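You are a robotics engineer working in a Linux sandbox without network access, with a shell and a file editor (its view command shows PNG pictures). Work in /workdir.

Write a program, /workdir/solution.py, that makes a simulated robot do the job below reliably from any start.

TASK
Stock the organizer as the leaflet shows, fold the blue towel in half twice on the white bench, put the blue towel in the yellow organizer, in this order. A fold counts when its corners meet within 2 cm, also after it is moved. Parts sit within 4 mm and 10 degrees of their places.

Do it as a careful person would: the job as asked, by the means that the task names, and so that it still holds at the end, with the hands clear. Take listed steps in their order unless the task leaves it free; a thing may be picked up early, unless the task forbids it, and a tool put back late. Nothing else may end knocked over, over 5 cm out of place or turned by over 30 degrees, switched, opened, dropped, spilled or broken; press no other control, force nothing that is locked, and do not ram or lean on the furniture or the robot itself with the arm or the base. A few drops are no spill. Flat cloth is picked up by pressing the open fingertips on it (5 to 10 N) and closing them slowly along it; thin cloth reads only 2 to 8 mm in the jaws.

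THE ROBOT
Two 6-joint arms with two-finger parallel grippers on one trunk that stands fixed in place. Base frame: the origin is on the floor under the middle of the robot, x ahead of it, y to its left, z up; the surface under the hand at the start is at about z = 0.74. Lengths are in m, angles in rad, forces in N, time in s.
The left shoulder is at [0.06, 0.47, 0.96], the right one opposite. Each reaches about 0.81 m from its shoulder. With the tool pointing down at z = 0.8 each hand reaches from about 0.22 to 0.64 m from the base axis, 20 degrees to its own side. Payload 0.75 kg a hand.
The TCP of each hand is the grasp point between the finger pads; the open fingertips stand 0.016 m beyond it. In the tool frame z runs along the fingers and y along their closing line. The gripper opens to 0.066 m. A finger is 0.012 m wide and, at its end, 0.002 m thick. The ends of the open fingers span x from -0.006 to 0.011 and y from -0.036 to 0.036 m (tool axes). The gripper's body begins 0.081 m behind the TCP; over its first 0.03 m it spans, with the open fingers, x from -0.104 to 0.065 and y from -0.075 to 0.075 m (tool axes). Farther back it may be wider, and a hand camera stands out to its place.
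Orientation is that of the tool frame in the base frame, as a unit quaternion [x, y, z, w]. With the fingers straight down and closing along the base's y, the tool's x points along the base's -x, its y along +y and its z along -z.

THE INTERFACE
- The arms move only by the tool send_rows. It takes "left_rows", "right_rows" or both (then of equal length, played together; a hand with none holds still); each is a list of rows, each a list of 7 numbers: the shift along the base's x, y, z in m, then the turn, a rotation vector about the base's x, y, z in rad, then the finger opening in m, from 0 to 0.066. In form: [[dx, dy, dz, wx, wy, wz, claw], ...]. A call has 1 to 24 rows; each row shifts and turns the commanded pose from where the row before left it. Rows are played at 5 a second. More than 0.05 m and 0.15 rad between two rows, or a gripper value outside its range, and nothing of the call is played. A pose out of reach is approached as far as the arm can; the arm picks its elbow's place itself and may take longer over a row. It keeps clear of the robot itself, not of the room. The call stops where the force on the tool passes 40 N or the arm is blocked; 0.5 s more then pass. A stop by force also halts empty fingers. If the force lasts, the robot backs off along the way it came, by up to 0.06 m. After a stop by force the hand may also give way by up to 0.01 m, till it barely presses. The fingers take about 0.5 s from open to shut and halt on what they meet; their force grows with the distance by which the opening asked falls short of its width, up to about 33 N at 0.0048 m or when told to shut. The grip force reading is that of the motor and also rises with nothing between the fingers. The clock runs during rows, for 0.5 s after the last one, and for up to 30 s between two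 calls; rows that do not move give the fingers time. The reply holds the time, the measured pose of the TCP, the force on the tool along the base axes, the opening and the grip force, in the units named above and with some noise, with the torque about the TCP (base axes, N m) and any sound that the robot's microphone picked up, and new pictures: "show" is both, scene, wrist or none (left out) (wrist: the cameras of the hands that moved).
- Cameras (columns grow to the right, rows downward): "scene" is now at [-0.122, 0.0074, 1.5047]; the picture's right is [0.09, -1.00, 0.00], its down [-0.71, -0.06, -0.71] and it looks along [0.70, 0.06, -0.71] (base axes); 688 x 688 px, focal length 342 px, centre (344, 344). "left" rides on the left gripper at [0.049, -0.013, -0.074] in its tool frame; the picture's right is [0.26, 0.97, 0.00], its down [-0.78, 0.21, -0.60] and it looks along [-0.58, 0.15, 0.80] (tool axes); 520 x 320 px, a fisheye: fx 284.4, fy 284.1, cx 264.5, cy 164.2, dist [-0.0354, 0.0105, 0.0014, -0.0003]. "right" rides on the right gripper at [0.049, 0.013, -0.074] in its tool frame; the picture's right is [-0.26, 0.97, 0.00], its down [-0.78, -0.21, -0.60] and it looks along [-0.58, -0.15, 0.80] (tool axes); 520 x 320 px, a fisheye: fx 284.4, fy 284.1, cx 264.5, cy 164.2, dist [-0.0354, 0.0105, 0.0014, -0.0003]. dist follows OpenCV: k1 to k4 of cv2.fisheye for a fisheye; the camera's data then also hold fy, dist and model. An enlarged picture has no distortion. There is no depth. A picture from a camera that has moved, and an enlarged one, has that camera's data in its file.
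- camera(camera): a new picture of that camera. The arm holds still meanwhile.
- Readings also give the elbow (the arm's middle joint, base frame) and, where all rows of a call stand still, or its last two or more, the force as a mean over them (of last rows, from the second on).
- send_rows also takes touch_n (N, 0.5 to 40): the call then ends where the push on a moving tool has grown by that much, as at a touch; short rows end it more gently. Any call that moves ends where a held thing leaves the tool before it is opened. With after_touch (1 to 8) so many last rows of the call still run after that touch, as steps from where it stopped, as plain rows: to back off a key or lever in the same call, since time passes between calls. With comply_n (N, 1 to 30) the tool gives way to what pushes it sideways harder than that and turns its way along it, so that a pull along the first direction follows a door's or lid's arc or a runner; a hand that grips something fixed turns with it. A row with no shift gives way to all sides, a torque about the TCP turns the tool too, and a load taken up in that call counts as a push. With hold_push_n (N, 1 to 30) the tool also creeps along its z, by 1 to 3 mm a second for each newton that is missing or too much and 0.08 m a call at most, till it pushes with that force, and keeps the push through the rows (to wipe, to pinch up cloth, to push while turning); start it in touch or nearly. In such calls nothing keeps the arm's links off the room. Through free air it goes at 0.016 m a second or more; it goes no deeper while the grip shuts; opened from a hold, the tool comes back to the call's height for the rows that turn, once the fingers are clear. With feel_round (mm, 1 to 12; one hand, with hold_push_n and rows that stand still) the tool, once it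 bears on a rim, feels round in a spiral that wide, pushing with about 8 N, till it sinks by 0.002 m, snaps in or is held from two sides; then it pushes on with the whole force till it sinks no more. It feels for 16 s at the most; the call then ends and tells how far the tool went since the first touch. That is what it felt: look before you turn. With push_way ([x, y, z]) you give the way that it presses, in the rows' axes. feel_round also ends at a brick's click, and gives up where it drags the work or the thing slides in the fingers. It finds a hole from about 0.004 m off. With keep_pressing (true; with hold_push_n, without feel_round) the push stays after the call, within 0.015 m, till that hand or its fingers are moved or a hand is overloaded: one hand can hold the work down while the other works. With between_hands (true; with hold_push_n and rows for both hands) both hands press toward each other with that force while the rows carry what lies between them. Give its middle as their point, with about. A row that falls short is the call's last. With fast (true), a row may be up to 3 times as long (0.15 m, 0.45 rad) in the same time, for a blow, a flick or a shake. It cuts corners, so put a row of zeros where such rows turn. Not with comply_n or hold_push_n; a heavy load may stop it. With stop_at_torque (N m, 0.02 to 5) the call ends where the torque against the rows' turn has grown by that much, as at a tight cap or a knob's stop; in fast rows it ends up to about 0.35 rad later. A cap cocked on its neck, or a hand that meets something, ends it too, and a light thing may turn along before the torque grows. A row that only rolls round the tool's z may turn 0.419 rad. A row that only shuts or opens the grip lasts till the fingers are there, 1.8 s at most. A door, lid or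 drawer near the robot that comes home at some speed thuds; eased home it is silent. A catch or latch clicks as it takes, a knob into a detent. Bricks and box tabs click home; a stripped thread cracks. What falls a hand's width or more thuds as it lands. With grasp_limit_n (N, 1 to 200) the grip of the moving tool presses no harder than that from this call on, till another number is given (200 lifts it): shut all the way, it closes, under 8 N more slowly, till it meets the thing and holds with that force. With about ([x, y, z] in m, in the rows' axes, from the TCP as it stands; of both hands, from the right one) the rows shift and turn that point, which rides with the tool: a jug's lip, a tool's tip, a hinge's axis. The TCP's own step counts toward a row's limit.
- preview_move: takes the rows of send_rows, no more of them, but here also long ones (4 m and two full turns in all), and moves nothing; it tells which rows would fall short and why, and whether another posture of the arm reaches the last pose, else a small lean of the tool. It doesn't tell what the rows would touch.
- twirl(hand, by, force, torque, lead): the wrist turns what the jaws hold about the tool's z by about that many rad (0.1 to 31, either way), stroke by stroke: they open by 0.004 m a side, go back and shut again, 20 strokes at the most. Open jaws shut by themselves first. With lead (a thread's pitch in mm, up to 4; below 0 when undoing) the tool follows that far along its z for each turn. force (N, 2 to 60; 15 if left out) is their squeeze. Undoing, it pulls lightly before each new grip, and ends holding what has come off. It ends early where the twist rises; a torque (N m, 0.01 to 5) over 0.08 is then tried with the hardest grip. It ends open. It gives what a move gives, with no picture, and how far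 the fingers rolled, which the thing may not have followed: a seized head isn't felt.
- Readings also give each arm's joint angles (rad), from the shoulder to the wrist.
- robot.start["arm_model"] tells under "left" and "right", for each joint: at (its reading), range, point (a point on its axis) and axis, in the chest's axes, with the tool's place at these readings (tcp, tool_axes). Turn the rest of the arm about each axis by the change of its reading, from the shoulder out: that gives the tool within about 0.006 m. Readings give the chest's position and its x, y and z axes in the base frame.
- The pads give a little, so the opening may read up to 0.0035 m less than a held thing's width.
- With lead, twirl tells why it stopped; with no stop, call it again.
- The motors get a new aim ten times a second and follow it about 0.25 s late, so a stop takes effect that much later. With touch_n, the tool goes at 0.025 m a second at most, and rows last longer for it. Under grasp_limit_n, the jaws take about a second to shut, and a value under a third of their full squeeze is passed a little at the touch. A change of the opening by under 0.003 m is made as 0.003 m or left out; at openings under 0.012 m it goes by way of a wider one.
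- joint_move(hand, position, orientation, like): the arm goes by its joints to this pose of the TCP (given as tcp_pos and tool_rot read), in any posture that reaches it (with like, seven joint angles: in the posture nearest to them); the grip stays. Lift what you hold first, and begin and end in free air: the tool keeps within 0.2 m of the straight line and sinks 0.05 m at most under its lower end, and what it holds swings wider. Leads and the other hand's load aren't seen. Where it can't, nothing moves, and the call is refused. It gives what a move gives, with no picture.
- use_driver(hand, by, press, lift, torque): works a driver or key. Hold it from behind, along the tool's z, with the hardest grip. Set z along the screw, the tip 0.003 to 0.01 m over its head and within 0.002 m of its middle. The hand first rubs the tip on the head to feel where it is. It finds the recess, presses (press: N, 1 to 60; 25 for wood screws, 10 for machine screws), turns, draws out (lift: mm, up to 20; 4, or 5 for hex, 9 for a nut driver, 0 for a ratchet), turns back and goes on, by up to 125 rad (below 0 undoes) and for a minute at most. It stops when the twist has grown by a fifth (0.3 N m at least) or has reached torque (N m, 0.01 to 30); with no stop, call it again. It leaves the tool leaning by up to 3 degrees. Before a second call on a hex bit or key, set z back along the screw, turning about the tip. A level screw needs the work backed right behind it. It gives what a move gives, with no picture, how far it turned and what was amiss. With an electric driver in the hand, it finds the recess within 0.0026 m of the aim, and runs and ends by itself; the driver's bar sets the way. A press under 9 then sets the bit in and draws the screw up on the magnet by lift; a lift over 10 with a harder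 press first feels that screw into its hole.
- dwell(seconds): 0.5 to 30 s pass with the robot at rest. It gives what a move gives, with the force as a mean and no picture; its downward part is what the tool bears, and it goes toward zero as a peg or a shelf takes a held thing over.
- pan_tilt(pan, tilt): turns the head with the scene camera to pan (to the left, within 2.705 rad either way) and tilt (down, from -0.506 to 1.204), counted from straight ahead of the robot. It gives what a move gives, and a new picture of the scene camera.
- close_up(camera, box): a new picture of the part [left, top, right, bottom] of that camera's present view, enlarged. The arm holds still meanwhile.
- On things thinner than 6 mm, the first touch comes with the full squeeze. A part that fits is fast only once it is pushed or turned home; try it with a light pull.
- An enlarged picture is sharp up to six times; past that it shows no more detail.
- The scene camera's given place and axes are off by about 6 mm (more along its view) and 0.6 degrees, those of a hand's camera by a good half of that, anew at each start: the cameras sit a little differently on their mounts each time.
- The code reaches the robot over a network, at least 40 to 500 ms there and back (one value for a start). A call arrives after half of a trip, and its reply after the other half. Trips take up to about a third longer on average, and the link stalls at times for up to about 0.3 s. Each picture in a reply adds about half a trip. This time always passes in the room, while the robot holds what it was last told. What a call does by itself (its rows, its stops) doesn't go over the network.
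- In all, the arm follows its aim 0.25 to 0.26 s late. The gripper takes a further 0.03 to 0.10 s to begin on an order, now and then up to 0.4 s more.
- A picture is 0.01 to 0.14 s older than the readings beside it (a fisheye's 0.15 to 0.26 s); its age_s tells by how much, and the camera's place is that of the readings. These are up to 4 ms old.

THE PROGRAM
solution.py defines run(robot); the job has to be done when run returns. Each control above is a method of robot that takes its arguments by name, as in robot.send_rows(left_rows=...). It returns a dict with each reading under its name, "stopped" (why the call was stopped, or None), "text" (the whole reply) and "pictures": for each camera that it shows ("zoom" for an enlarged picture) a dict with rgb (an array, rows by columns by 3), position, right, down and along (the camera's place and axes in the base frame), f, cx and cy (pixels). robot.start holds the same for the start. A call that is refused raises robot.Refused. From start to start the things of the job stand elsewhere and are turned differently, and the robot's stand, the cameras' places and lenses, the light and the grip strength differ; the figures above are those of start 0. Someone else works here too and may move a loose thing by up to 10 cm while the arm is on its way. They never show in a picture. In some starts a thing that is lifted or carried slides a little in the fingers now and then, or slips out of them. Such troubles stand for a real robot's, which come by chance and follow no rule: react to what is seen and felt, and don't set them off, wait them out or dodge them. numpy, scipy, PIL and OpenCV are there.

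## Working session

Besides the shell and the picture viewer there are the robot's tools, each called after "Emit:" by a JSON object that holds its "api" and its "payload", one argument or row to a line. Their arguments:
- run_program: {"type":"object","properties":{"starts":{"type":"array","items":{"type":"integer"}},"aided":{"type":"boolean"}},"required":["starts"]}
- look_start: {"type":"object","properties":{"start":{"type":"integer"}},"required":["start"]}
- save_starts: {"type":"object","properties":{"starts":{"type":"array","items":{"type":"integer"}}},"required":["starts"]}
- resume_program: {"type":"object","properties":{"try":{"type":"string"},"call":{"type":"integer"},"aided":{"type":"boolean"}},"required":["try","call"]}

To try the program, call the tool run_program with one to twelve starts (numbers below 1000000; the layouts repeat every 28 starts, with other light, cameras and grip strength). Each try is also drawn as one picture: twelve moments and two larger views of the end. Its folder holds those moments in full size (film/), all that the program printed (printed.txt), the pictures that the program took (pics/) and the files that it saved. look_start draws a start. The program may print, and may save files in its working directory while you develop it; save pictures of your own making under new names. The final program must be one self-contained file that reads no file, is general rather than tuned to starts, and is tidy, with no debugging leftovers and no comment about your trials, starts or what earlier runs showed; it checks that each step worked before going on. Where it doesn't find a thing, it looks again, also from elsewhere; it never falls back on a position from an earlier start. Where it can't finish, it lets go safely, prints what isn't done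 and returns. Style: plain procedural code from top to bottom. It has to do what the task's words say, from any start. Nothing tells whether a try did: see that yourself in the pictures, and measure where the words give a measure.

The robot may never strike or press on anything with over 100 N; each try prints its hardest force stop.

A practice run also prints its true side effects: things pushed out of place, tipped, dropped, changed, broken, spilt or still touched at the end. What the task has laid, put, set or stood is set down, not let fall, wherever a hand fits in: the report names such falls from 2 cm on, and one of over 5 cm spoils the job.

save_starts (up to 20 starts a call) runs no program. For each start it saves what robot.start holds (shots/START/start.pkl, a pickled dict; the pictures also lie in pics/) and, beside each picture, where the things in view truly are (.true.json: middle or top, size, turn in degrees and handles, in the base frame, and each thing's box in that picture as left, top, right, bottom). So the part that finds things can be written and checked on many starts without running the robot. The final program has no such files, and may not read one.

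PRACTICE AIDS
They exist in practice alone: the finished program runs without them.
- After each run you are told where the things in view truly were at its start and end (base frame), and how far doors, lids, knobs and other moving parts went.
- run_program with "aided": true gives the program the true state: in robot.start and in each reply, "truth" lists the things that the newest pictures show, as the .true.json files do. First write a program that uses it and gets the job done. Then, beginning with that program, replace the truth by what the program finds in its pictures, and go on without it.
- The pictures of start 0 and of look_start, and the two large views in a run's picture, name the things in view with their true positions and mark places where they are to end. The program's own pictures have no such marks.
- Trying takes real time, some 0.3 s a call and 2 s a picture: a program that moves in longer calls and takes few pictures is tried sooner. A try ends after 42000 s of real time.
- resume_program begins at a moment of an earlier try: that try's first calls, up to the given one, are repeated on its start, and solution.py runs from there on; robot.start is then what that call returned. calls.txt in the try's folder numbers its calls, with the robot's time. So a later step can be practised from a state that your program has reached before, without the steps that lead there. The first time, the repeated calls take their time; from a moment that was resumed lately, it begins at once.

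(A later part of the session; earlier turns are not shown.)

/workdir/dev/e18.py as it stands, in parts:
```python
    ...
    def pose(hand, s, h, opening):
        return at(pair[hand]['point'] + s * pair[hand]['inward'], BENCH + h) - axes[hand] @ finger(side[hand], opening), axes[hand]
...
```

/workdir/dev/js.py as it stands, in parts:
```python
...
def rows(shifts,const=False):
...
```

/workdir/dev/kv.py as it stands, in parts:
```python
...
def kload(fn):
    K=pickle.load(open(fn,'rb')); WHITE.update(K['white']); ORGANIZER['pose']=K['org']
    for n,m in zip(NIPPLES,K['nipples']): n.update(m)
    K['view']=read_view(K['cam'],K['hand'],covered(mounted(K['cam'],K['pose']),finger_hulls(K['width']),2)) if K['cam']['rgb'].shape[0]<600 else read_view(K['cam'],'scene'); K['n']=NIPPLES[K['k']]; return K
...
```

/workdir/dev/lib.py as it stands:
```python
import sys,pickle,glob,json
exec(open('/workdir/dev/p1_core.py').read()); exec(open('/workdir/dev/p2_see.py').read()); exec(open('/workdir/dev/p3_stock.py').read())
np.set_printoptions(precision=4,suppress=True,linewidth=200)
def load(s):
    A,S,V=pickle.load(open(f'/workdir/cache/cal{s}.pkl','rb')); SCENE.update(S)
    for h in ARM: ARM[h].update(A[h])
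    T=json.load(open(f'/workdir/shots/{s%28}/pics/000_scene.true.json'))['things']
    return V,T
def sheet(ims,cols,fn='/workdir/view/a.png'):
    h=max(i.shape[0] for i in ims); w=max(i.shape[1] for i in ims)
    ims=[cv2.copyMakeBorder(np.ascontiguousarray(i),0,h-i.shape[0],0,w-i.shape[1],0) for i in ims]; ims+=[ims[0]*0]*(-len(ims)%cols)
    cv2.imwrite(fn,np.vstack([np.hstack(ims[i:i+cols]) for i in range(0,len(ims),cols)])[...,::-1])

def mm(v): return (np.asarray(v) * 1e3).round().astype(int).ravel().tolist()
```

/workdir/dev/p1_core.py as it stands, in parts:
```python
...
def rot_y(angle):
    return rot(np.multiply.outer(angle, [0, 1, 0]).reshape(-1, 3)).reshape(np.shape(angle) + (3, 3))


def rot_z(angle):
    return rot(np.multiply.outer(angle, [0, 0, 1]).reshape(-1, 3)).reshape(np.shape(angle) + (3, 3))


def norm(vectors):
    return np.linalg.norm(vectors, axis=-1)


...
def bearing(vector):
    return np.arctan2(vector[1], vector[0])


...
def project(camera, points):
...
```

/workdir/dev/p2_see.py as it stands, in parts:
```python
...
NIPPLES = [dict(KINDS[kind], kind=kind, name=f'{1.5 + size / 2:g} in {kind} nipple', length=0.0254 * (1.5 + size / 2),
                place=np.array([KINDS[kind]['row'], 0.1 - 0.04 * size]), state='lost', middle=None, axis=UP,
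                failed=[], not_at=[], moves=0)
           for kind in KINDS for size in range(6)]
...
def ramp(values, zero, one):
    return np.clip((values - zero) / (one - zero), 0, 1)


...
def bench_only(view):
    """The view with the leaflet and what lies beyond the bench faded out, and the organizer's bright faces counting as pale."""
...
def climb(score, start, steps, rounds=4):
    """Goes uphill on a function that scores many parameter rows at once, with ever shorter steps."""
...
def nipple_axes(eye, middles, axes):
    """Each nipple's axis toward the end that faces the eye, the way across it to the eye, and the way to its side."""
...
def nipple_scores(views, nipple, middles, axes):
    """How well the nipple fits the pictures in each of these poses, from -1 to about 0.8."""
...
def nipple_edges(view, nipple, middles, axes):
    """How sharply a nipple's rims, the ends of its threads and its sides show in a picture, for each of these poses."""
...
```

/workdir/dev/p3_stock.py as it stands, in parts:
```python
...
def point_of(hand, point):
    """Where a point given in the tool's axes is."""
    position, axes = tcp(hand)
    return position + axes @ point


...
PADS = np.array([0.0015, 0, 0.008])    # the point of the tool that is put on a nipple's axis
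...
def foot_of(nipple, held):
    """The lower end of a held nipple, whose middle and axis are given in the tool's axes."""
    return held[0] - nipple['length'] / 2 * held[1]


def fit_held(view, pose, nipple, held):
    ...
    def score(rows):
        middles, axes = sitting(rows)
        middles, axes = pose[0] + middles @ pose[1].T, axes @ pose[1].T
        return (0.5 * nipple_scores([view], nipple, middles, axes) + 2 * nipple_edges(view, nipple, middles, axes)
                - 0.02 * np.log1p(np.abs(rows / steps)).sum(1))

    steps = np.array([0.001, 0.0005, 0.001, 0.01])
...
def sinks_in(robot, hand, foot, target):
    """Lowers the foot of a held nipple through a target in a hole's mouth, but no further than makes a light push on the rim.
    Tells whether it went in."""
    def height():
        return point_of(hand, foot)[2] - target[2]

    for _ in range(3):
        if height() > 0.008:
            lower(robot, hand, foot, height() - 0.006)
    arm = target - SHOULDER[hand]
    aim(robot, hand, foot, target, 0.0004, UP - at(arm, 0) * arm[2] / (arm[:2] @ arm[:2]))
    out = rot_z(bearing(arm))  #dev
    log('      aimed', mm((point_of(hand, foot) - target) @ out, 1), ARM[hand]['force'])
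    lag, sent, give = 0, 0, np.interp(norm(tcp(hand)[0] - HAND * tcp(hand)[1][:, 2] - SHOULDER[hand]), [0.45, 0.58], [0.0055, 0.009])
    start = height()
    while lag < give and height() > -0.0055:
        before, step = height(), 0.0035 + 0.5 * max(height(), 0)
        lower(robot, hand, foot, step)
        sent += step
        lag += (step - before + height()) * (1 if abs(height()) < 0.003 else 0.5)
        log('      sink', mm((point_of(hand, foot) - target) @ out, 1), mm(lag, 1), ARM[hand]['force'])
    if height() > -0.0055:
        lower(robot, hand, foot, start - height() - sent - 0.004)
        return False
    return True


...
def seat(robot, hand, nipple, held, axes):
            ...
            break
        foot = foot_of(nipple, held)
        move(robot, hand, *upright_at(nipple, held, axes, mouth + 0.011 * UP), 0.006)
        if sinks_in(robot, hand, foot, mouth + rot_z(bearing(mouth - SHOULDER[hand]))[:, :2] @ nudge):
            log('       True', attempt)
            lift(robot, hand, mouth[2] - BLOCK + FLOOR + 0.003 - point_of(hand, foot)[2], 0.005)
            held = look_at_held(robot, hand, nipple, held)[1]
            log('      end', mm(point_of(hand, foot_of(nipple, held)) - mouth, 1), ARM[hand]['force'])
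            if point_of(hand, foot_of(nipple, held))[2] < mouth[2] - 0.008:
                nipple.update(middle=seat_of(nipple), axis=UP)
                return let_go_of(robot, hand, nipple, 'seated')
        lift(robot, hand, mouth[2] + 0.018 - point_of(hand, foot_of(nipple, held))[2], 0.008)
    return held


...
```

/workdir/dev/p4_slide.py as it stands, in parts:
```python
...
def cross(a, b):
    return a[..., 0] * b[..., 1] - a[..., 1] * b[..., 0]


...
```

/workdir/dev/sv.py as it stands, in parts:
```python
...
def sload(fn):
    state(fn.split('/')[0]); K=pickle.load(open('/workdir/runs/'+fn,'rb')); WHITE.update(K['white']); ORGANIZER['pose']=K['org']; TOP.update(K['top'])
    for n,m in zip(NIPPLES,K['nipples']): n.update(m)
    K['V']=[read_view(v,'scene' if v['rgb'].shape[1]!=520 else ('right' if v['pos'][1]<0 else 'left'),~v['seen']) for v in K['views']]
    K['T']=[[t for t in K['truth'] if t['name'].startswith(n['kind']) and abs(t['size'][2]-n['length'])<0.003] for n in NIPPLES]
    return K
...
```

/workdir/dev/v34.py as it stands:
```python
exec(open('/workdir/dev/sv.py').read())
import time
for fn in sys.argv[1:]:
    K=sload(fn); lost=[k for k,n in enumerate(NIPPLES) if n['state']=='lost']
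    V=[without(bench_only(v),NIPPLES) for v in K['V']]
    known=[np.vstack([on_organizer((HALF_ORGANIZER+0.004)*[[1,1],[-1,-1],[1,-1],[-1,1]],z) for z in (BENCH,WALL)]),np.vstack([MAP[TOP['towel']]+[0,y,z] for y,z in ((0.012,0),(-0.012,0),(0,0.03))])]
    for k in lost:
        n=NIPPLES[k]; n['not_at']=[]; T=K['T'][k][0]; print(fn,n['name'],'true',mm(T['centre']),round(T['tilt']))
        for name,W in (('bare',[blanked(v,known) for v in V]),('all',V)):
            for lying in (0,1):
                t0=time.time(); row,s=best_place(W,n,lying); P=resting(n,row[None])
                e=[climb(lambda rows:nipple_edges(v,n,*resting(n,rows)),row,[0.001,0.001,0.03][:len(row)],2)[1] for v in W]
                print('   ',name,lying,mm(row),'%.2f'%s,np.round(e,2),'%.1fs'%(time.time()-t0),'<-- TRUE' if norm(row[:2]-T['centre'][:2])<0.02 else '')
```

```bash
cd /workdir; sed -n '215,411p' dev/p2_see.py
```

```text
        edges = placed(x) + (weights @ across[4:-4] / weights.sum(1))[:, None] * outward
        normals = unit(np.cross(np.cross(UP, outward), edges - eyes))
        fit = least_squares(lambda x: np.r_[((placed(x) - edges) * normals).sum(1)[clear] / 0.0002, x / usual], x,
                            loss='soft_l1', x_scale=usual)
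        x = fit.x
    if np.median(np.abs(fit.fun)) > 1.5:
        return None
    yaw = pose[2] + x[5]
    return mouth + x[:3], np.r_[on_organizer(-nipple['place'], 0, np.r_[mouth[:2] + x[:2], yaw])[:2], yaw]


def find_organizer(view):
    grid = level_grid((0.5, -0.08), 0.56, 0.004, BLOCK)[25:-25]
    likeness, best = organizer_likeness(view, grid), (0, None)
    patch = level_grid((0.002, 0.002), 0.236, 0.004)[..., :2]
    for yaw in np.radians(np.arange(-180, 180, 3)):
        pattern = organizer_pattern(patch @ rot_z(yaw)[:2, :2])
        _, score, _, (column, row) = cv2.minMaxLoc(cv2.matchTemplate(likeness, pattern, cv2.TM_CCORR))
        if score / np.abs(pattern).sum() > best[0]:
            best = score / np.abs(pattern).sum(), np.r_[grid[row, column, :2] - patch[0, 0], yaw]
    if best[0] < 0.3:
        return None
    pose, contrast = fit_holes(view, best[1], 0.012)
    return pose if contrast > 0.15 else best[1]


def find_leaflet(views):
    """Finds the shadow under the leaflet's lower edge."""
    best = (0,)
    for yaw in np.radians(np.arange(-24, 24.1, 0.5)):
        grid = (level_grid((0, 0), 0.45, 0.002)[110:-110] - BENCH * UP) @ rot_z(yaw).T + [0.72, -0.08, BENCH]
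        light = np.max([sample(view, grid, view['colour'])[..., 2] for view in views], axis=0)
        step = np.clip(light[2:] - light[:-2], -0.15, 0.15) * (light[2:] > 0.6) * (light[:-2] > 0.3)
        along = cv2.blur(step, (210, 1), borderType=cv2.BORDER_CONSTANT)
        _, score, _, (column, row) = cv2.minMaxLoc(along - 0.25 * np.maximum(grid[1:-1, :, 0] - 0.7, 0))
        best = max(best, (score, *grid[row, column, :2], yaw))
    if best[0] > 0.05:
        LEAFLET['pose'] = np.array(best[1:])
    return best[0] > 0.05


# ---------------------------------------------------------------- finding nipples

def nipple_outline(nipple, middle, axis, margin=0.0):
    frame = nipple_axes(middle + [0.3, 0.5, 0.7], middle, axis)[0]
    rings = [ring(way * nipple['length'] / 2, nipple['radius'] + margin, range(0, 360, 20)) for way in (-1, 0, 1)]
    return middle + np.vstack(rings) @ frame


def without(view, nipples):
    """The view with these nipples blanked out."""
    return blanked(view, [nipple_outline(nipple, nipple['middle'], nipple['axis'], 0.0012)
                          for nipple in nipples if nipple['state'] != 'lost'])


def nipple_axes(eye, middles, axes):
    """Each nipple's axis toward the end that faces the eye, the way across it to the eye, and the way to its side."""
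    toward = unit(eye - middles)
    facing = (toward * axes).sum(-1, keepdims=True)
    axes = axes * np.where(facing < 0, -1, 1)
    front = unit(toward - np.abs(facing) * axes)
    return np.stack([axes, front, np.cross(axes, front)], -2), np.abs(facing)


def ring(along, radius, degrees):
    return [(along, radius * np.cos(angle), radius * np.sin(angle)) for angle in np.radians(degrees)]


def nipple_pattern(nipple):
    """Points on and round a nipple, how each counts when pale, yellow, dark or grey, and if it is on the end face."""
    half, radius, brass = nipple['length'] / 2, nipple['radius'], nipple['kind'] == 'brass'
    body = (-1, 1, -0.6, -0.6) if brass else (-1, -1, 1, -0.2)
    thread = body if brass else (-0.4, -1, -0.4, 1)
    round_it = (0.7, -0.5, 0, 0.5) if brass else (0.7, 0, -0.5, 0.2)
    parts = [(ring(half, 0.7 * nipple['bore'], range(0, 360, 45)) + ring(half, 0, [0, 0]), (-1, -0.6, 1, -0.6), 1),
             (ring(half, (radius + nipple['bore']) / 2, range(0, 360, 45)), (0, 1, -0.5, 0) if brass else (-1, -1, 1, 0.3), 1),
             (ring(half, radius + 0.002, range(90, 271, 30)), round_it, 1),
             (ring(-half - 0.001, radius + 0.002, range(-60, 61, 20)), round_it, 0)]
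    for along in (0.003 - half, 0.011 - half, half - 0.011, half - 0.004):
        parts.append((ring(along, radius, (-45, 0, 45)), thread, 0))
    for along in np.linspace(0.017 - half, half - 0.017, 4):
        parts.append((ring(along, radius, (-50, 0, 50)), body, 0))
    for along in np.linspace(0.003 - half, half - 0.003, 6):
        parts.append((ring(along, radius + 0.002, (-90, 90)), round_it, 0))
    return [np.array([part[k] if k else point for part in parts for point in part[0]]) for k in range(3)]


def nipple_scores(views, nipple, middles, axes):
    """How well the nipple fits the pictures in each of these poses, from -1 to about 0.8."""
    local, worth, on_end = nipple_pattern(nipple)
    parts, total, weight = np.column_stack([worth[:, 0] <= 0, worth[:, 0] > 0]).astype(float), 0, 0
    for view in views:
        frames, facing = nipple_axes(view['pos'], middles, axes)
        classes = sample(view, middles[:, None] + local @ frames, view['classes'])
        shown = np.where(on_end, ramp(facing, 0.1, 0.5), ramp(facing, 1, 0.85))
        total = total + (shown * (classes * worth).sum(2)) @ parts
        weight = weight + (shown * classes.sum(2)) @ parts
    return total / np.maximum(weight, [25, 12]) @ [0.7, 0.3]


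def nipple_edges(view, nipple, middles, axes):
    """How sharply a nipple's rims, the ends of its threads and its sides show in a picture, for each of these poses."""
    half, radius, front = nipple['length'] / 2, nipple['radius'], range(-60, 61, 10)
    arcs = np.array(ring(half, radius - 0.0004, range(0, 360, 15)) + ring(half, nipple['bore'], range(0, 360, 15))
                    + ring(half - THREAD, radius, front) + ring(THREAD - half, radius, front) + ring(-half, radius - 0.0004, front))
    sides = np.vstack([ring(along, radius, (-80, 80)) for along in np.linspace(0.002 - half, half - 0.004, 14)])
    frames = nipple_axes(view['pos'], middles, axes)[0]
    points = middles[:, None] + np.vstack([arcs, sides]) @ frames
    tangents = np.vstack([np.cross([1, 0, 0], arcs), 0 * sides + [1, 0, 0]]) @ frames
    change, seen = edge_strength(view, points, 0.0005 * unit(np.cross(tangents, points - view['pos'])))
    return (np.sqrt(np.minimum(norm(change), 0.6)) * seen).sum(1) / np.maximum(seen.sum(1), 30)


def resting(nipple, rows):
    """The middles and axes for rows of x, y (standing, also in a hole) or x, y, heading (lying)."""
    if rows.shape[1] == 3:
        return np.column_stack([rows[:, :2], ground(rows) + nipple['radius']]), np.column_stack([heading(rows[:, 2]).T, 0 * rows[:, 2]])
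    feet = np.where(norm(in_organizer(rows)[:, None] - HOLES).min(1) < 0.007, FLOOR, ground(rows))
    return np.column_stack([rows, feet + nipple['length'] / 2]), np.tile(UP, (len(rows), 1))


def row_of(nipple):
    return nipple['middle'][:2] if nipple['axis'][2] > 0.7 else np.r_[nipple['middle'][:2], bearing(nipple['axis'])]


def rest_at(nipple, row):
    middles, axes = resting(nipple, row[None])
    nipple.update(state='loose', middle=middles[0], axis=axes[0])


def fit_resting(views, nipple, row, step=0.002):
    return climb(lambda rows: nipple_scores(views, nipple, *resting(nipple, rows)), row, [step, step, 0.08][:len(row)], 3)


def likelihood(views, nipple, rows):
    """The score of resting places, less what speaks against them."""
    missed = sum(norm(rows[:, :2] - place) < 0.025 for place in nipple['not_at'])
    return nipple_scores(views, nipple, *resting(nipple, rows)) - 0.12 * missed


def sharpness(views, nipple, row):
    """How sharply the nipple's edges show near a resting place, in the view that shows them best."""
    return max(climb(lambda rows: nipple_edges(view, nipple, *resting(nipple, rows)), row, [0.001, 0.001, 0.03][:len(row)], 2)[1]
               for view in views)


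def best_place(views, nipple, lying):
    """Where on the bench or in the tray the nipple fits the pictures best: a row for resting, and its score."""
    grid = level_grid((0.55, -0.15), 0.54, 0.004)[45:-45]
    grid[..., 2] = ground(grid)
    body = np.array((-1, 1, -0.3, -0.3) if nipple['kind'] == 'brass' else (-1, -1, 0.7, 0.7), np.float32)
    bore = np.array((-1, -0.3, 1, -0.3), np.float32)
    probes = [(nipple['radius'], body)] if lying else [(nipple['length'], bore), (0.6 * nipple['length'], body), (0.01, body)]
    votes = sum(sample(view, grid + height * UP, view['classes']) @ worth for view in views for height, worth in probes)
    votes = cv2.GaussianBlur(votes, (0, 0), 1) - cv2.blur(votes, (11, 11))
    peaks = (votes == cv2.dilate(votes, np.ones((3, 3)))) & (bench_margin(grid) > 0)
    peaks &= np.minimum(*(norm(grid - shoulder) for shoulder in SHOULDER.values())) < 0.8
    places = np.vstack([grid[peaks][np.argsort(-votes[peaks])[:70]], on_organizer(HOLES, 0)])
    places = places[:, None, :2] + level_grid((0.002, 0.002), 0.004, 0.004)[..., :2].reshape(-1, 2)
    if lying:
        places = np.array([[(*row, angle) for row in rows for angle in np.arange(0, np.pi, 0.2)] for rows in places])
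    rough = likelihood(views, nipple, np.vstack(places)).reshape(places.shape[:2])
    best = (places[0, 0], 0)
    for k in np.argsort(-rough.max(1))[:30]:
        if rough[k].max() > best[1] - 0.12:
            row = fit_resting(views, nipple, places[k, np.argmax(rough[k])])[0]
            score = likelihood(views, nipple, row[None])[0]
            if score > max(best[1], 0.33):
                best = max(best, (row, score + min(sharpness(views, nipple, row) - 0.6, 0)), key=lambda fit: fit[1])
    return best


def find_nipples(views, postures):
    """Looks for the lost nipples, taking the best fit first and blanking it out for the others."""
    views, fits = [without(view, NIPPLES) for view in views], {}
    while True:
        lost = [nipple for nipple in NIPPLES if nipple['state'] == 'lost']
        for nipple in lost:
            row, score = fits.get(nipple['name'], (None, 1))
            if row is None or likelihood(views, nipple, row[None])[0] < max(score - 0.05, 0.55):
                fits[nipple['name']] = max((best_place(views, nipple, posture == 'lying') for posture in postures),
                                           key=lambda fit: fit[1])
        nipple = max(lost, key=lambda nipple: fits[nipple['name']][1], default=None)
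        if nipple is None or fits[nipple['name']][1] < 0.33:
            return
        rest_at(nipple, fits[nipple['name']][0])
        views = [without(view, [nipple]) for view in views]


def fit_closely(view, nipple):
    """Fits a resting nipple in a hand's picture. Returns its row and a score, which is over 1 if it is really there."""
    def score(rows):
        poses = resting(nipple, rows)
        return nipple_scores([view], nipple, *poses) + 2 * nipple_edges(view, nipple, *poses)

    row = fit_resting([view], nipple, row_of(nipple))[0]
    return climb(score, row, [0.001, 0.001, 0.03][:len(row)], 4)
```

```bash
cd /workdir; grep -vE "sink |check " runs/116_start21/log.txt | cut -c1-150 | head -90; python3 dev/kv.py 116_start21 1 2 3 4
```

```text
6 FOUND {'pose': array([0.5592, 0.0702, 0.0614])} {'pose': array([ 0.7621, -0.0704, -0.0087])}
6 TRUTH lo:11/0 lo:10/0 lo:11/0 lo:11/0 lo:11/0 lo:11/0 lo:11/0 lo:10/0 lo:11/0 lo:10/0 lo:11/0 lo:11/0
6 MOVE 1.5 in brass nipple right cost 7.9 (0, 0.018) standing [ 0.39  -0.126  0.74 ]
6     look pose [0, 0, 0] 0.00 seen 1.00
24   look 1.88 [-0.6, -0.6]
29     shut w 0.0197 [1.3, 1.4, 0.4]
35     stood [2.1, 2.0, -0.3]
37 MOVE 1.5 in brass nipple left cost 5.1 (0.55, 0.018) standing [0.582 0.258 0.74 ]
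43     look pose [0, 0, 0] 0.00 seen 1.00
50   look 1.91 [3.4, -2.9]
57     shut w 0.0197 [-0.1, 0.4, -1.7]
65     stood [1.2, -1.0, 0.9]
67 MOVE 1.5 in brass nipple left cost 1.3 (0, 0.009) seated 
67     look pose [0, 0, 0] 0.00 seen 1.00
72   look 1.75 [0.5, -1.0]
79     shut w 0.0198 [0.7, 0.1, 2.9]
79     look pose [0, 0, 0] 0.00 seen 1.68
83     over [-0.2, 0.6, 2.1] dfoot [-19.8, 0.8, -1.7]
90       aimed [2.0, 0.4, 2.7] [ 2.4 -1.4  2.2]
92        True 0
95       end [0.9, -0.5, -6.7] [-2.1  3.  15.4]
97     over [1.4, -1.3, -1.5] dfoot [0.0, 0.0, 0.0]
104       aimed [0.5, 0.4, -0.3] [-0.3  0.8  1. ]
111     over [-0.4, -0.6, 0.3] dfoot [0.2, 0.1, 0.1]
117       aimed [0.7, 0.2, 1.5] [-2.3  1.5  0.3]
123        True 2
125       end [-15.2, 15.0, 7.0] [  8.6 -10.9  20.4]
126     look pose [0, 0, 0] 0.00 seen 1.60
131     over [-0.7, 1.3, 0.7] dfoot [0.5, -0.5, 0.1]
137       aimed [3.1, -1.0, 4.9] [-1.1  2.3  3.4]
141        True 3
142       end [-1.4, 0.9, -16.8] [ 1.9 -0.4  8.5]
145 MOVE 2 in brass nipple right cost 3.9 (0.55, 0.018) seated 
151     look pose [0, 0, 0] 0.00 seen 1.00
158   look 1.96 [-0.1, -0.2]
163     shut w 0.0198 [-0.7, 0.2, 0.6]
163     look pose [0, 0, 0] 0.00 seen 2.18
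170     over [-0.2, -0.4, -0.6] dfoot [-1.6, -1.5, 1.3]
175       aimed [1.1, -1.3, 3.9] [13.6 22.8 -6.3]
181     over [-0.4, 0.2, -0.0] dfoot [-0.2, 0.4, 0.1]
187       aimed [2.2, -0.2, 6.9] [2.5 3.7 1.5]
193     over [0.4, -0.0, 0.2] dfoot [0.0, -0.6, 0.0]
199       aimed [1.5, 0.8, 6.0] [-12.7 -20.1   2. ]
205     look pose [0, 0, 0] 0.00 seen 2.21
207     over [-1.0, -1.1, -0.2] dfoot [-0.1, 0.4, 0.3]
213       aimed [2.3, -0.3, 7.9] [-10.  -15.5   1.5]
216        True 3
218       end [0.4, -0.8, -16.1] [0.3 1.6 4.3]
221 MOVE 2.5 in brass nipple right cost 1.8 (0.42, 0.018) seated 
221     look pose [0, 0, 0] 0.00 seen 1.00
227   look 1.94 [-1.1, -0.3]
233     shut w 0.0198 [-0.2, -0.4, 1.0]
233     look pose [0, 0, 0] 0.00 seen 1.59
240     over [0.2, -0.0, -0.7] dfoot [-0.7, -1.4, 0.3]
242       aimed [1.2, -0.0, 5.0] [20.1 26.1 -4.8]
247        True 0
249       end [0.1, 1.5, -16.7] [2.9 4.4 5.1]
251 MOVE 3 in brass nipple right cost 0.5 (0.3, 0.018) seated 
251     look pose [0, 0, 0] 0.00 seen 1.00
257   look 1.90 [-0.5, -0.5]
263     shut w 0.02 [-1.1, -0.7, -0.9]
263     look pose [0, 0, 0] 0.00 seen 1.69
268     over [0.1, -0.3, -0.9] dfoot [-0.6, -1.1, 0.4]
273       aimed [1.5, -0.2, 5.4] [ 7.5  7.1 -6.2]
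276        True 0
278       end [-0.9, 0.5, -14.9] [ 1.7 -0.1  4.9]
280 MOVE 3.5 in brass nipple right cost 0.4 (0.15, 0.018) seated 
280     look pose [0, 0, 0] 0.00 seen 1.00
286   look 1.85 [0.0, 0.2]
293     shut w 0.02 [-1.3, 0.1, 2.7]
293     look pose [0, 0, 0] 0.00 seen 1.29
300     over [-0.2, -0.3, -0.0] dfoot [0.5, -1.5, -0.1]
305       aimed [0.7, 0.1, 1.1] [5.2 5.9 1.7]
308        True 0
310       end [-0.1, 0.7, -16.7] [-0.5  0.2  4.2]
313 MOVE 4 in brass nipple right cost 0.5 (0.3, 0.018) seated 
313     look pose [-17, -10, 0] 0.10 seen 1.00
317   look 1.84 [-0.5, 0.5]
323     shut w 0.0202 [-0.6, -1.2, -0.3]
323     look pose [-14, 4, 0] 0.07 seen 1.08
332     over [0.3, 0.1, -0.6] dfoot [-0.5, -1.4, 0.7]
338       aimed [1.2, 0.3, 5.4] [-6.2 -9.2  1.5]
340        True 0
342       end [-1.4, 1.3, -16.3] [2.  0.8 3.9]
345 MOVE 1.5 in black nipple right cost 10.3 (0.8, 0.009) standing [0.55  0.066 0.744]
345     look pose [-4, 34, 15] 0.27 seen 1.00
353   look 1.83 [1.2, -1.4]
360     shut w 0.0253 [-0.1, 1.0, -1.7]
368     stood [0.8, 1.0, 0.9]
370 MOVE 1.5 in black nipple left cost 2.7 (0.3, 0.009) seated 
```

View /workdir/view/a.png

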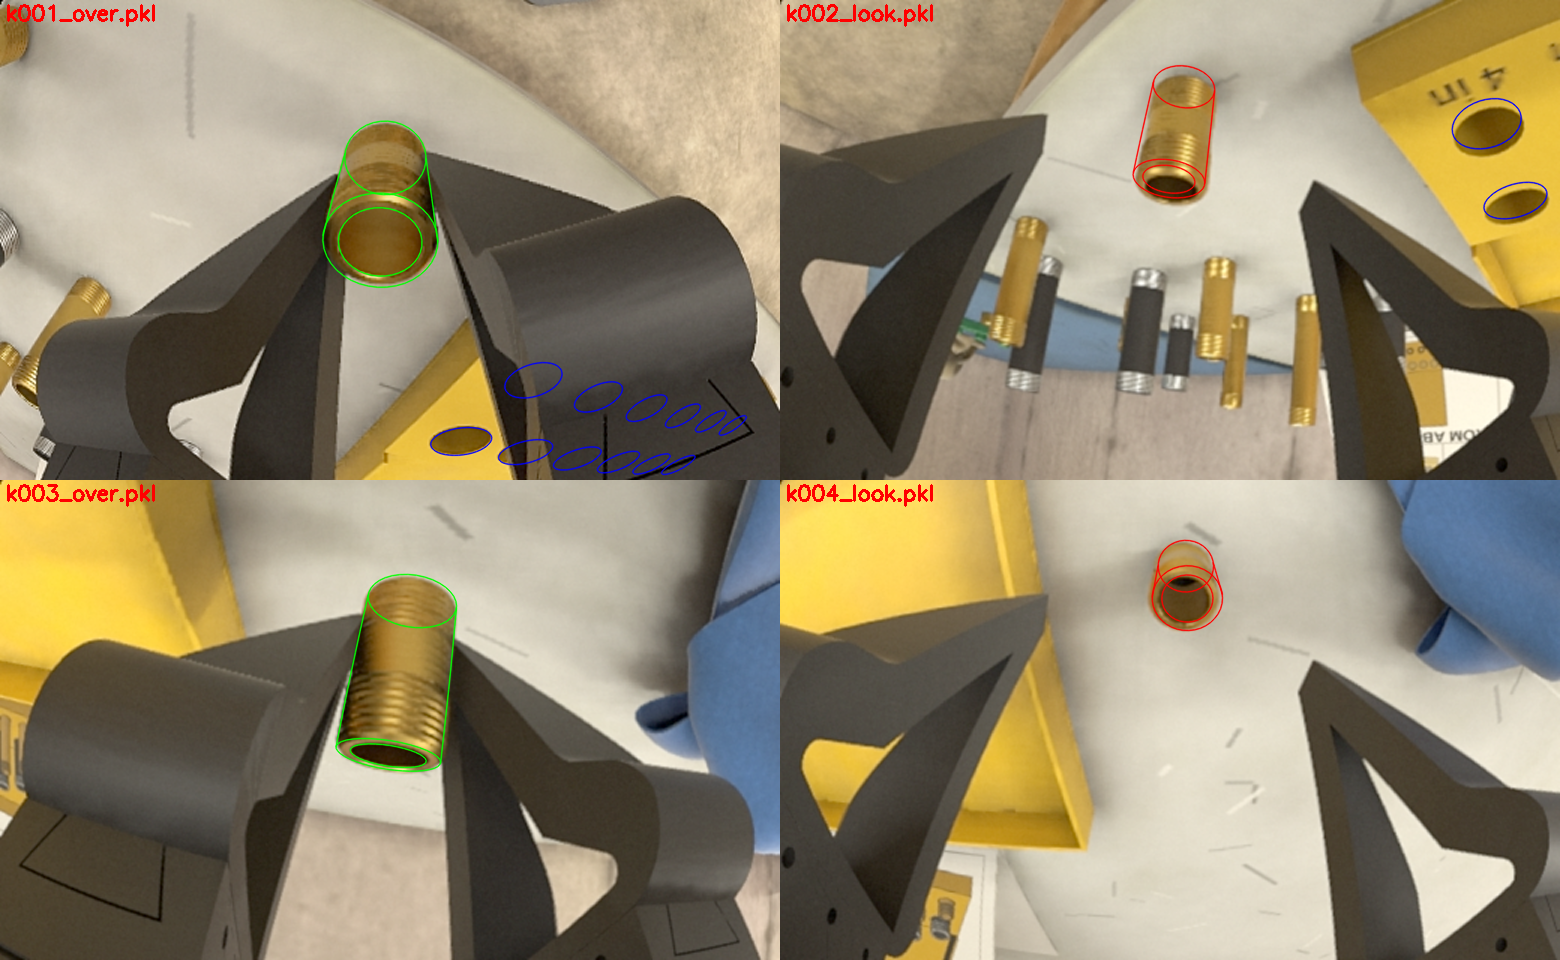

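```bash
cd /workdir; cat > dev/v37.py <<'E'
exec(open('/workdir/dev/kv.py').read().split("if __name__")[0])
for fn in sys.argv[1:]:
    K=kload('/workdir/runs/'+fn); n=K['n']; view=K['view']; pose=K['pose']
    held0=(PADS+[0,0,n['length']/2-0.009],np.array([0,0,-1.]))
    print(fn,K['held'],[ (t['tilt']) for t in K['truth'] if t['name'].startswith(n['kind']) and abs(t['size'][2]-n['length'])<0.003])
    def parts(rows):
        middles = held0[0] - PADS + rows[:, :3] @ [np.cross([0, 1, 0], held0[1]), [0, 1, 0], held0[1]]
        m,a=PADS + np.einsum('nij,nj->ni', rot_y(rows[:, 3]), middles), rot_y(rows[:, 3]) @ held0[1]
        m,a=pose[0]+m@pose[1].T,a@pose[1].T
        return 0.5*nipple_scores([view],n,m,a),2*nipple_edges(view,n,m,a),nipple_axes(view['pos'],m,a)[1][:,0]
    for sw in np.arange(-0.7,0.41,0.1):
        best=max((climb(lambda r:sum(parts(np.column_stack([r,0*r[:,0]+sw]))[:2]),s,[.001,.0005,.001],3) for s in ([0,0,0],[.004,0,0],[-.004,0,0],[0,0,.004],[0,0,-.004])),key=lambda f:f[1])
        print('%.1f'%sw,np.round(best[0]*1e3,1),'%.3f'%best[1],np.round(np.ravel(parts(np.r_[best[0],sw][None])),3))
E
python3 dev/v37.py 116_start10/k001_over.pkl 116_start21/k005_over.pkl; python3 dev/kv.py 116_start21 5 6 7 8 9 10
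```

```text
116_start10/k001_over.pkl (array([-0.0172, -0.0001,  0.0231]), array([ 0.5738,  0.    , -0.819 ])) [0]
-0.7 [ 5.5 -1.1 -3.8] 1.115 [0.067 1.049 0.984]
-0.6 [  6.8  -0.1 -10. ] 1.276 [0.159 1.117 0.992]
-0.5 [ 7.   0.5 -4.2] 1.008 [0.172 0.836 0.988]
-0.4 [1.8 1.8 7.3] 0.883 [0.114 0.768 0.982]
-0.3 [ 4.   0.4 -0.5] 0.941 [0.207 0.734 0.963]
-0.2 [2.  0.8 2.3] 0.980 [0.23  0.75  0.941]
-0.1 [1.  0.9 3. ] 1.059 [0.262 0.797 0.911]
-0.0 [2.  0.9 1.2] 1.160 [0.259 0.902 0.871]
0.1 [2.3 0.8 0.8] 0.988 [0.243 0.745 0.824]
0.2 [0.  1.  2.8] 0.909 [0.216 0.694 0.773]
0.3 [-0.5  2.   3.5] 0.857 [0.206 0.651 0.711]
0.4 [-0.8  2.   3.5] 0.820 [0.204 0.616 0.643]
116_start21/k005_over.pkl (array([-0.0079,  0.0008,  0.0219]), array([ 0.5063,  0.    , -0.8623])) [1]
-0.7 [-0.2  2.4 -7. ] 0.946 [0.118 0.829 0.973]
-0.6 [ 0.8  1.8 -6.5] 1.160 [0.112 1.048 0.987]
-0.5 [ 1.2  0.9 -7.5] 1.209 [0.13  1.079 0.993]
-0.4 [ 3.  1. -4.] 1.058 [0.099 0.959 0.988]
-0.3 [ 1.   0.2 -6.2] 0.997 [0.111 0.886 0.981]
-0.2 [ 0.5 -1.8 -1.2] 0.933 [0.16  0.773 0.964]
-0.1 [-2.5  0.2  0.5] 0.983 [0.173 0.81  0.943]
-0.0 [-1.2  0.5 -2.3] 1.063 [0.175 0.887 0.91 ]
0.1 [ 0.   0.6 -4. ] 0.936 [0.14  0.796 0.869]
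0.2 [-4.8 -2.   1.5] 0.922 [0.167 0.756 0.83 ]
0.3 [-0.8 -0.5 -2.3] 0.808 [0.155 0.653 0.768]
0.4 [-3.5 -1.4 -0.2] 0.832 [0.152 0.681 0.711]
```

View /workdir/view/a.png

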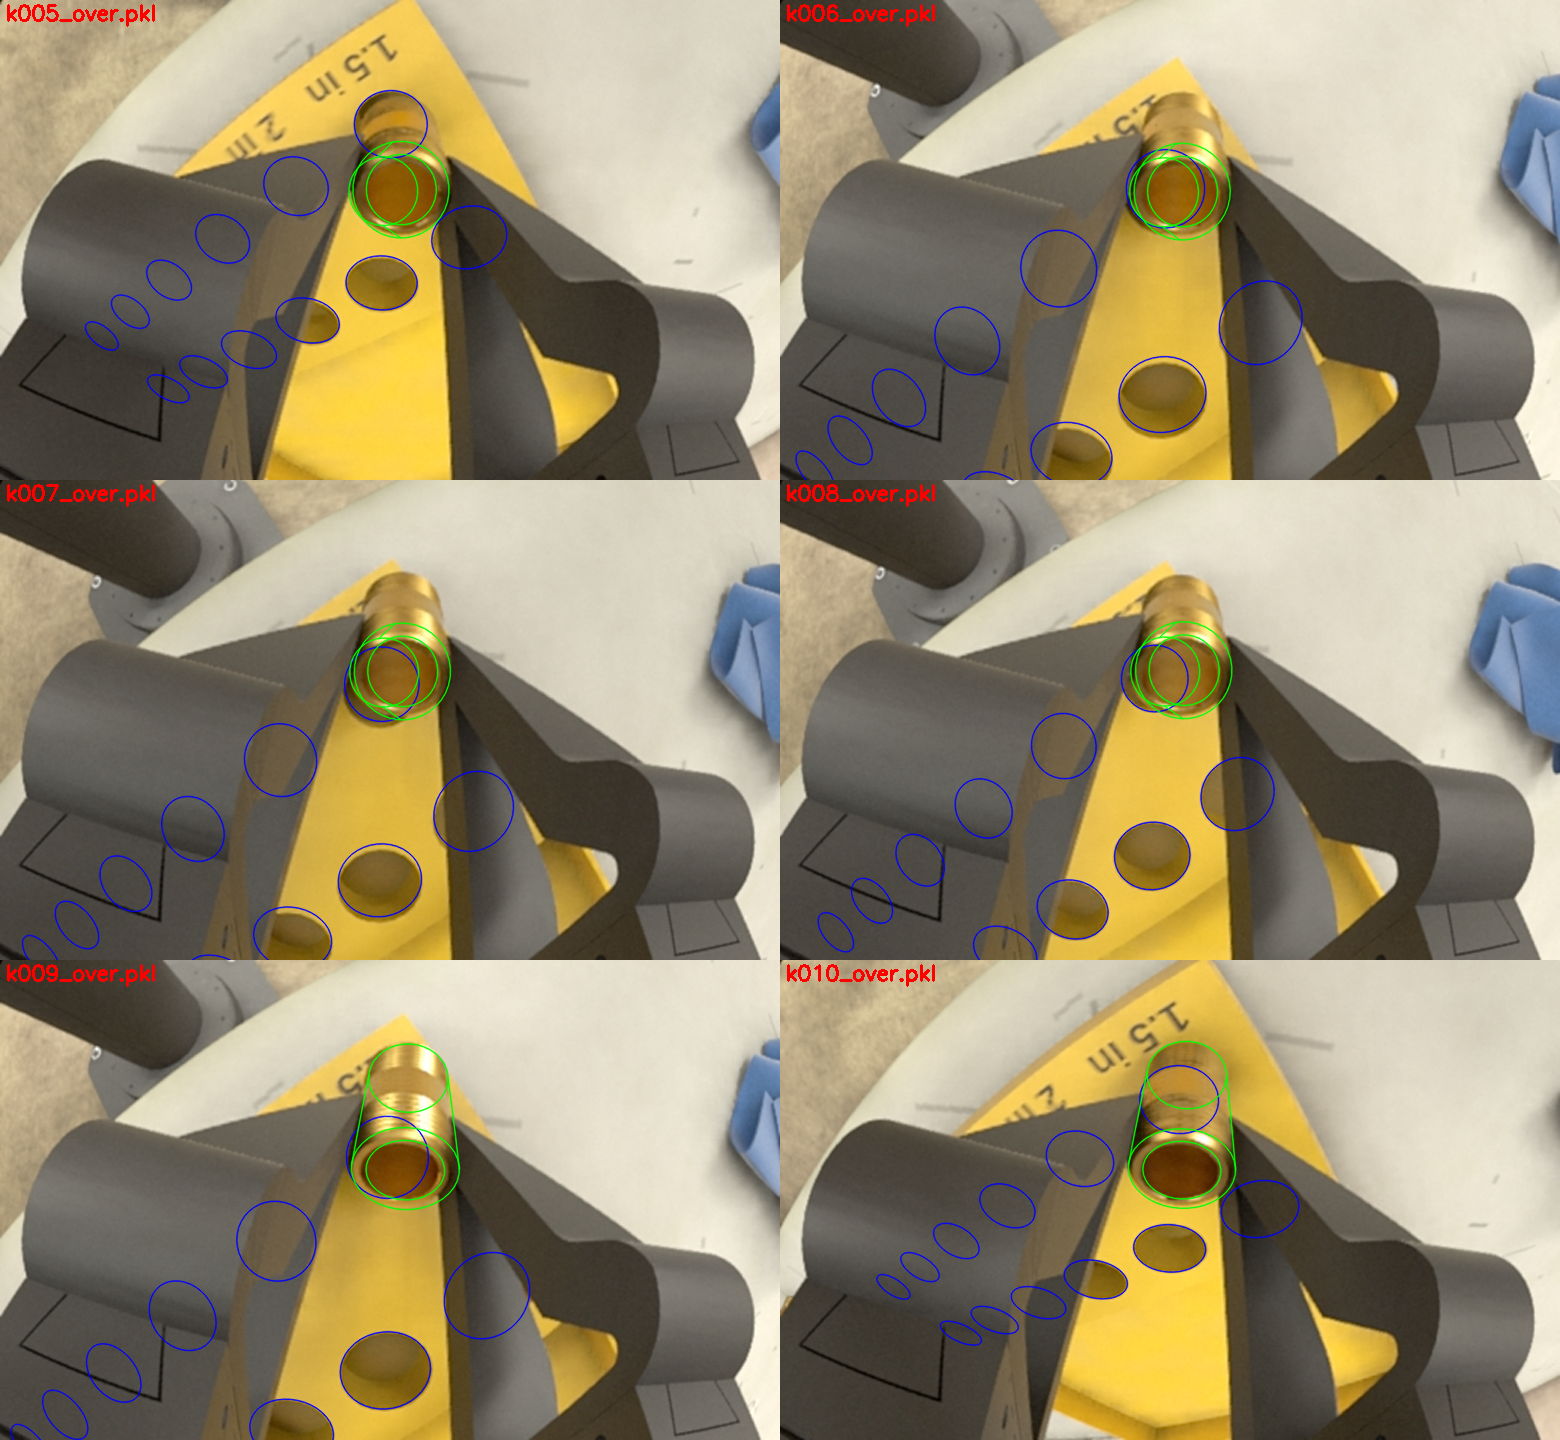

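```bash
cd /workdir; python3 - <<'E'
p='dev/p3_stock.py'; s=open(p).read()
s=s.replace("""        return (0.5 * nipple_scores([view], nipple, middles, axes) + 2 * nipple_edges(view, nipple, middles, axes)
                - 0.02 * np.log1p(np.abs(rows / steps)).sum(1))
""","""        end_on = ramp(nipple_axes(view['pos'], middles, axes)[1][:, 0], 0.94, 0.98)    # then one rim passes for all its edges
        return (0.5 * nipple_scores([view], nipple, middles, axes) + 2 * nipple_edges(view, nipple, middles, axes)
                - 0.02 * np.log1p(np.abs(rows / steps)).sum(1) - (0.1 + 0.3 * end_on) * ramp(np.abs(rows[:, 3]), 0.06, 0.3))
""")
s=s.replace("""    out = rot_z(bearing(arm))  #dev
""","""    if norm((point_of(hand, foot) - target)[:2]) > 0.008:
        return False
    out = rot_z(bearing(arm))  #dev
""")
s=s.replace("""            if point_of(hand, foot_of(nipple, held))[2] < mouth[2] - 0.008:
""","""            reached = point_of(hand, foot_of(nipple, held)) - mouth
            if reached[2] < -0.008 and norm(reached[:2]) < 0.008:
""")
open(p,'w').write(s)
E
grep -h "check" runs/116_start*/log.txt | awk '{print $NF}' | sort -n | uniq -c | head -30; grep -h " end " runs/11[56]_start*/log.txt | sed 's/.*end \[//; s/\].*//' | awk -F, '{d=sqrt($1*$1+$2*$2); if(d>3.5) print $0}'; python3 dev/v34.py 116_start11/s033.pkl 116_start11/s043.pkl
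```

```text
      1 -0.25
      1 0.28
      1 0.29
      3 0.30
      2 0.31
      1 0.37
      1 0.51
      2 0.52
      1 0.65
      1 0.67
      2 0.72
      1 0.73
      1 0.75
      1 0.76
      2 0.77
      2 0.78
      2 0.81
      4 0.82
      4 0.83
     14 0.84
      4 0.85
      3 0.86
      6 0.87
     25 0.88
      3 0.89
      1 0.95
      1 0.96
      5 0.97
      7 0.99
    257 1.00
3.6, 0.4, -13.5
8.1, 13.8, -18.6
-25.6, -53.0, -16.3
0.2, -5.1, -18.6
4.7, 9.7, -15.0
0.7, 3.7, -19.7
-3.3, -2.9, -18.7
-15.2, 15.0, 7.0
5.0, -1.7, -15.7
13.4, -2.0, -17.0
-3.1, 4.1, -17.4
-10.3, 8.4, -14.2
116_start11/s033.pkl 3 in black nipple true [536, -237, 753] 90
    bare 0 [684, -272] 0.00 [0.16 0.17 0.16 0.   0.2  0.   0.08 0.16 0.   0.14 0.   0.   0.03 0.   0.   0.11 0.12 0.06] 0.7s 
    bare 1 [611, 359, 1080] 0.20 [0.   0.   0.   0.   0.   0.18 0.   0.04 0.   0.   0.   0.19 0.16 0.   0.19 0.22 0.   0.14] 1.8s 
    all 0 [376, -116] 0.00 [0.21 0.21 0.   0.22 0.14 0.   0.16 0.   0.   0.2  0.18 0.   0.   0.   0.   0.   0.12 0.12] 0.9s 
    all 1 [520, -204, 0] 0.00 [0.15 0.17 0.16 0.16 0.   0.04 0.14 0.11 0.   0.   0.13 0.   0.08 0.   0.   0.27 0.12 0.19] 2.4s 
116_start11/s043.pkl 3 in black nipple true [536, -237, 753] 90
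    bare 0 [512, -220] 0.00 [0.17 0.19 0.17 0.22] 0.2s 
    bare 1 [520, -204, 0] 0.00 [0.16 0.16 0.16 0.16] 0.4s 
    all 0 [397, -31] 0.02 [0.18 0.   0.   0.18] 0.2s 
    all 1 [520, -204, 0] 0.00 [0.16 0.16 0.16 0.16] 0.5s 
```

```bash
cd /workdir; python3 - <<'E'
p='dev/p3_stock.py'; s=open(p).read()
s=s.replace("""            reached = point_of(hand, foot_of(nipple, held)) - mouth
            if reached[2] < -0.008 and norm(reached[:2]) < 0.008:
""","""            if point_of(hand, foot_of(nipple, held))[2] < mouth[2] - 0.008:
""")
open(p,'w').write(s)
E
grep -H "check" runs/116_start*/log.txt | awk '$NF<0.7' | cut -c1-100
cat > dev/v38.py <<'E'
exec(open('/workdir/dev/sv.py').read())
K=sload(sys.argv[1]); lost=[k for k,n in enumerate(NIPPLES) if n['state']=='lost']; c=np.array(K['T'][lost[0]][0]['centre']); ims=[]
for v in K['V']:
    u=project(v,c)
    if 0<u[0]<v['rgb'].shape[1] and 0<u[1]<v['rgb'].shape[0]:
        im=cv2.getRectSubPix(v['rgb'],(200,200),tuple(map(float,u))); cl=cv2.getRectSubPix(np.ascontiguousarray((bench_only(v)['classes'][...,[1,0,2]]*255).astype(np.uint8)),(200,200),tuple(map(float,u)))
        ims+= [cv2.resize(im,(390,390)),cv2.resize(cl,(390,390))]
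sheet(ims[:16],4)
E
python3 dev/v38.py 116_start11/s033.pkl
```

```text
runs/116_start1/log.txt:186    check 4 in brass nipple 0.37
runs/116_start1/log.txt:186    check 3 in black nipple 0.51
runs/116_start1/log.txt:206    check 3 in black nipple 0.52
runs/116_start10/log.txt:372    check 1.5 in brass nipple 0.28
runs/116_start10/log.txt:372    check 3.5 in black nipple -0.25
runs/116_start10/log.txt:546    check 1.5 in brass nipple 0.31
runs/116_start10/log.txt:546    check 1.5 in brass nipple 0.30
runs/116_start10/log.txt:621    check 1.5 in brass nipple 0.31
runs/116_start10/log.txt:621    check 1.5 in brass nipple 0.29
runs/116_start10/log.txt:702    check 1.5 in brass nipple 0.30
runs/116_start10/log.txt:702    check 1.5 in brass nipple 0.30
runs/116_start11/log.txt:508    check 3.5 in black nipple 0.52
runs/116_start23/log.txt:7    check 2.5 in brass nipple 0.65
runs/116_start23/log.txt:7    check 3 in black nipple 0.67
```

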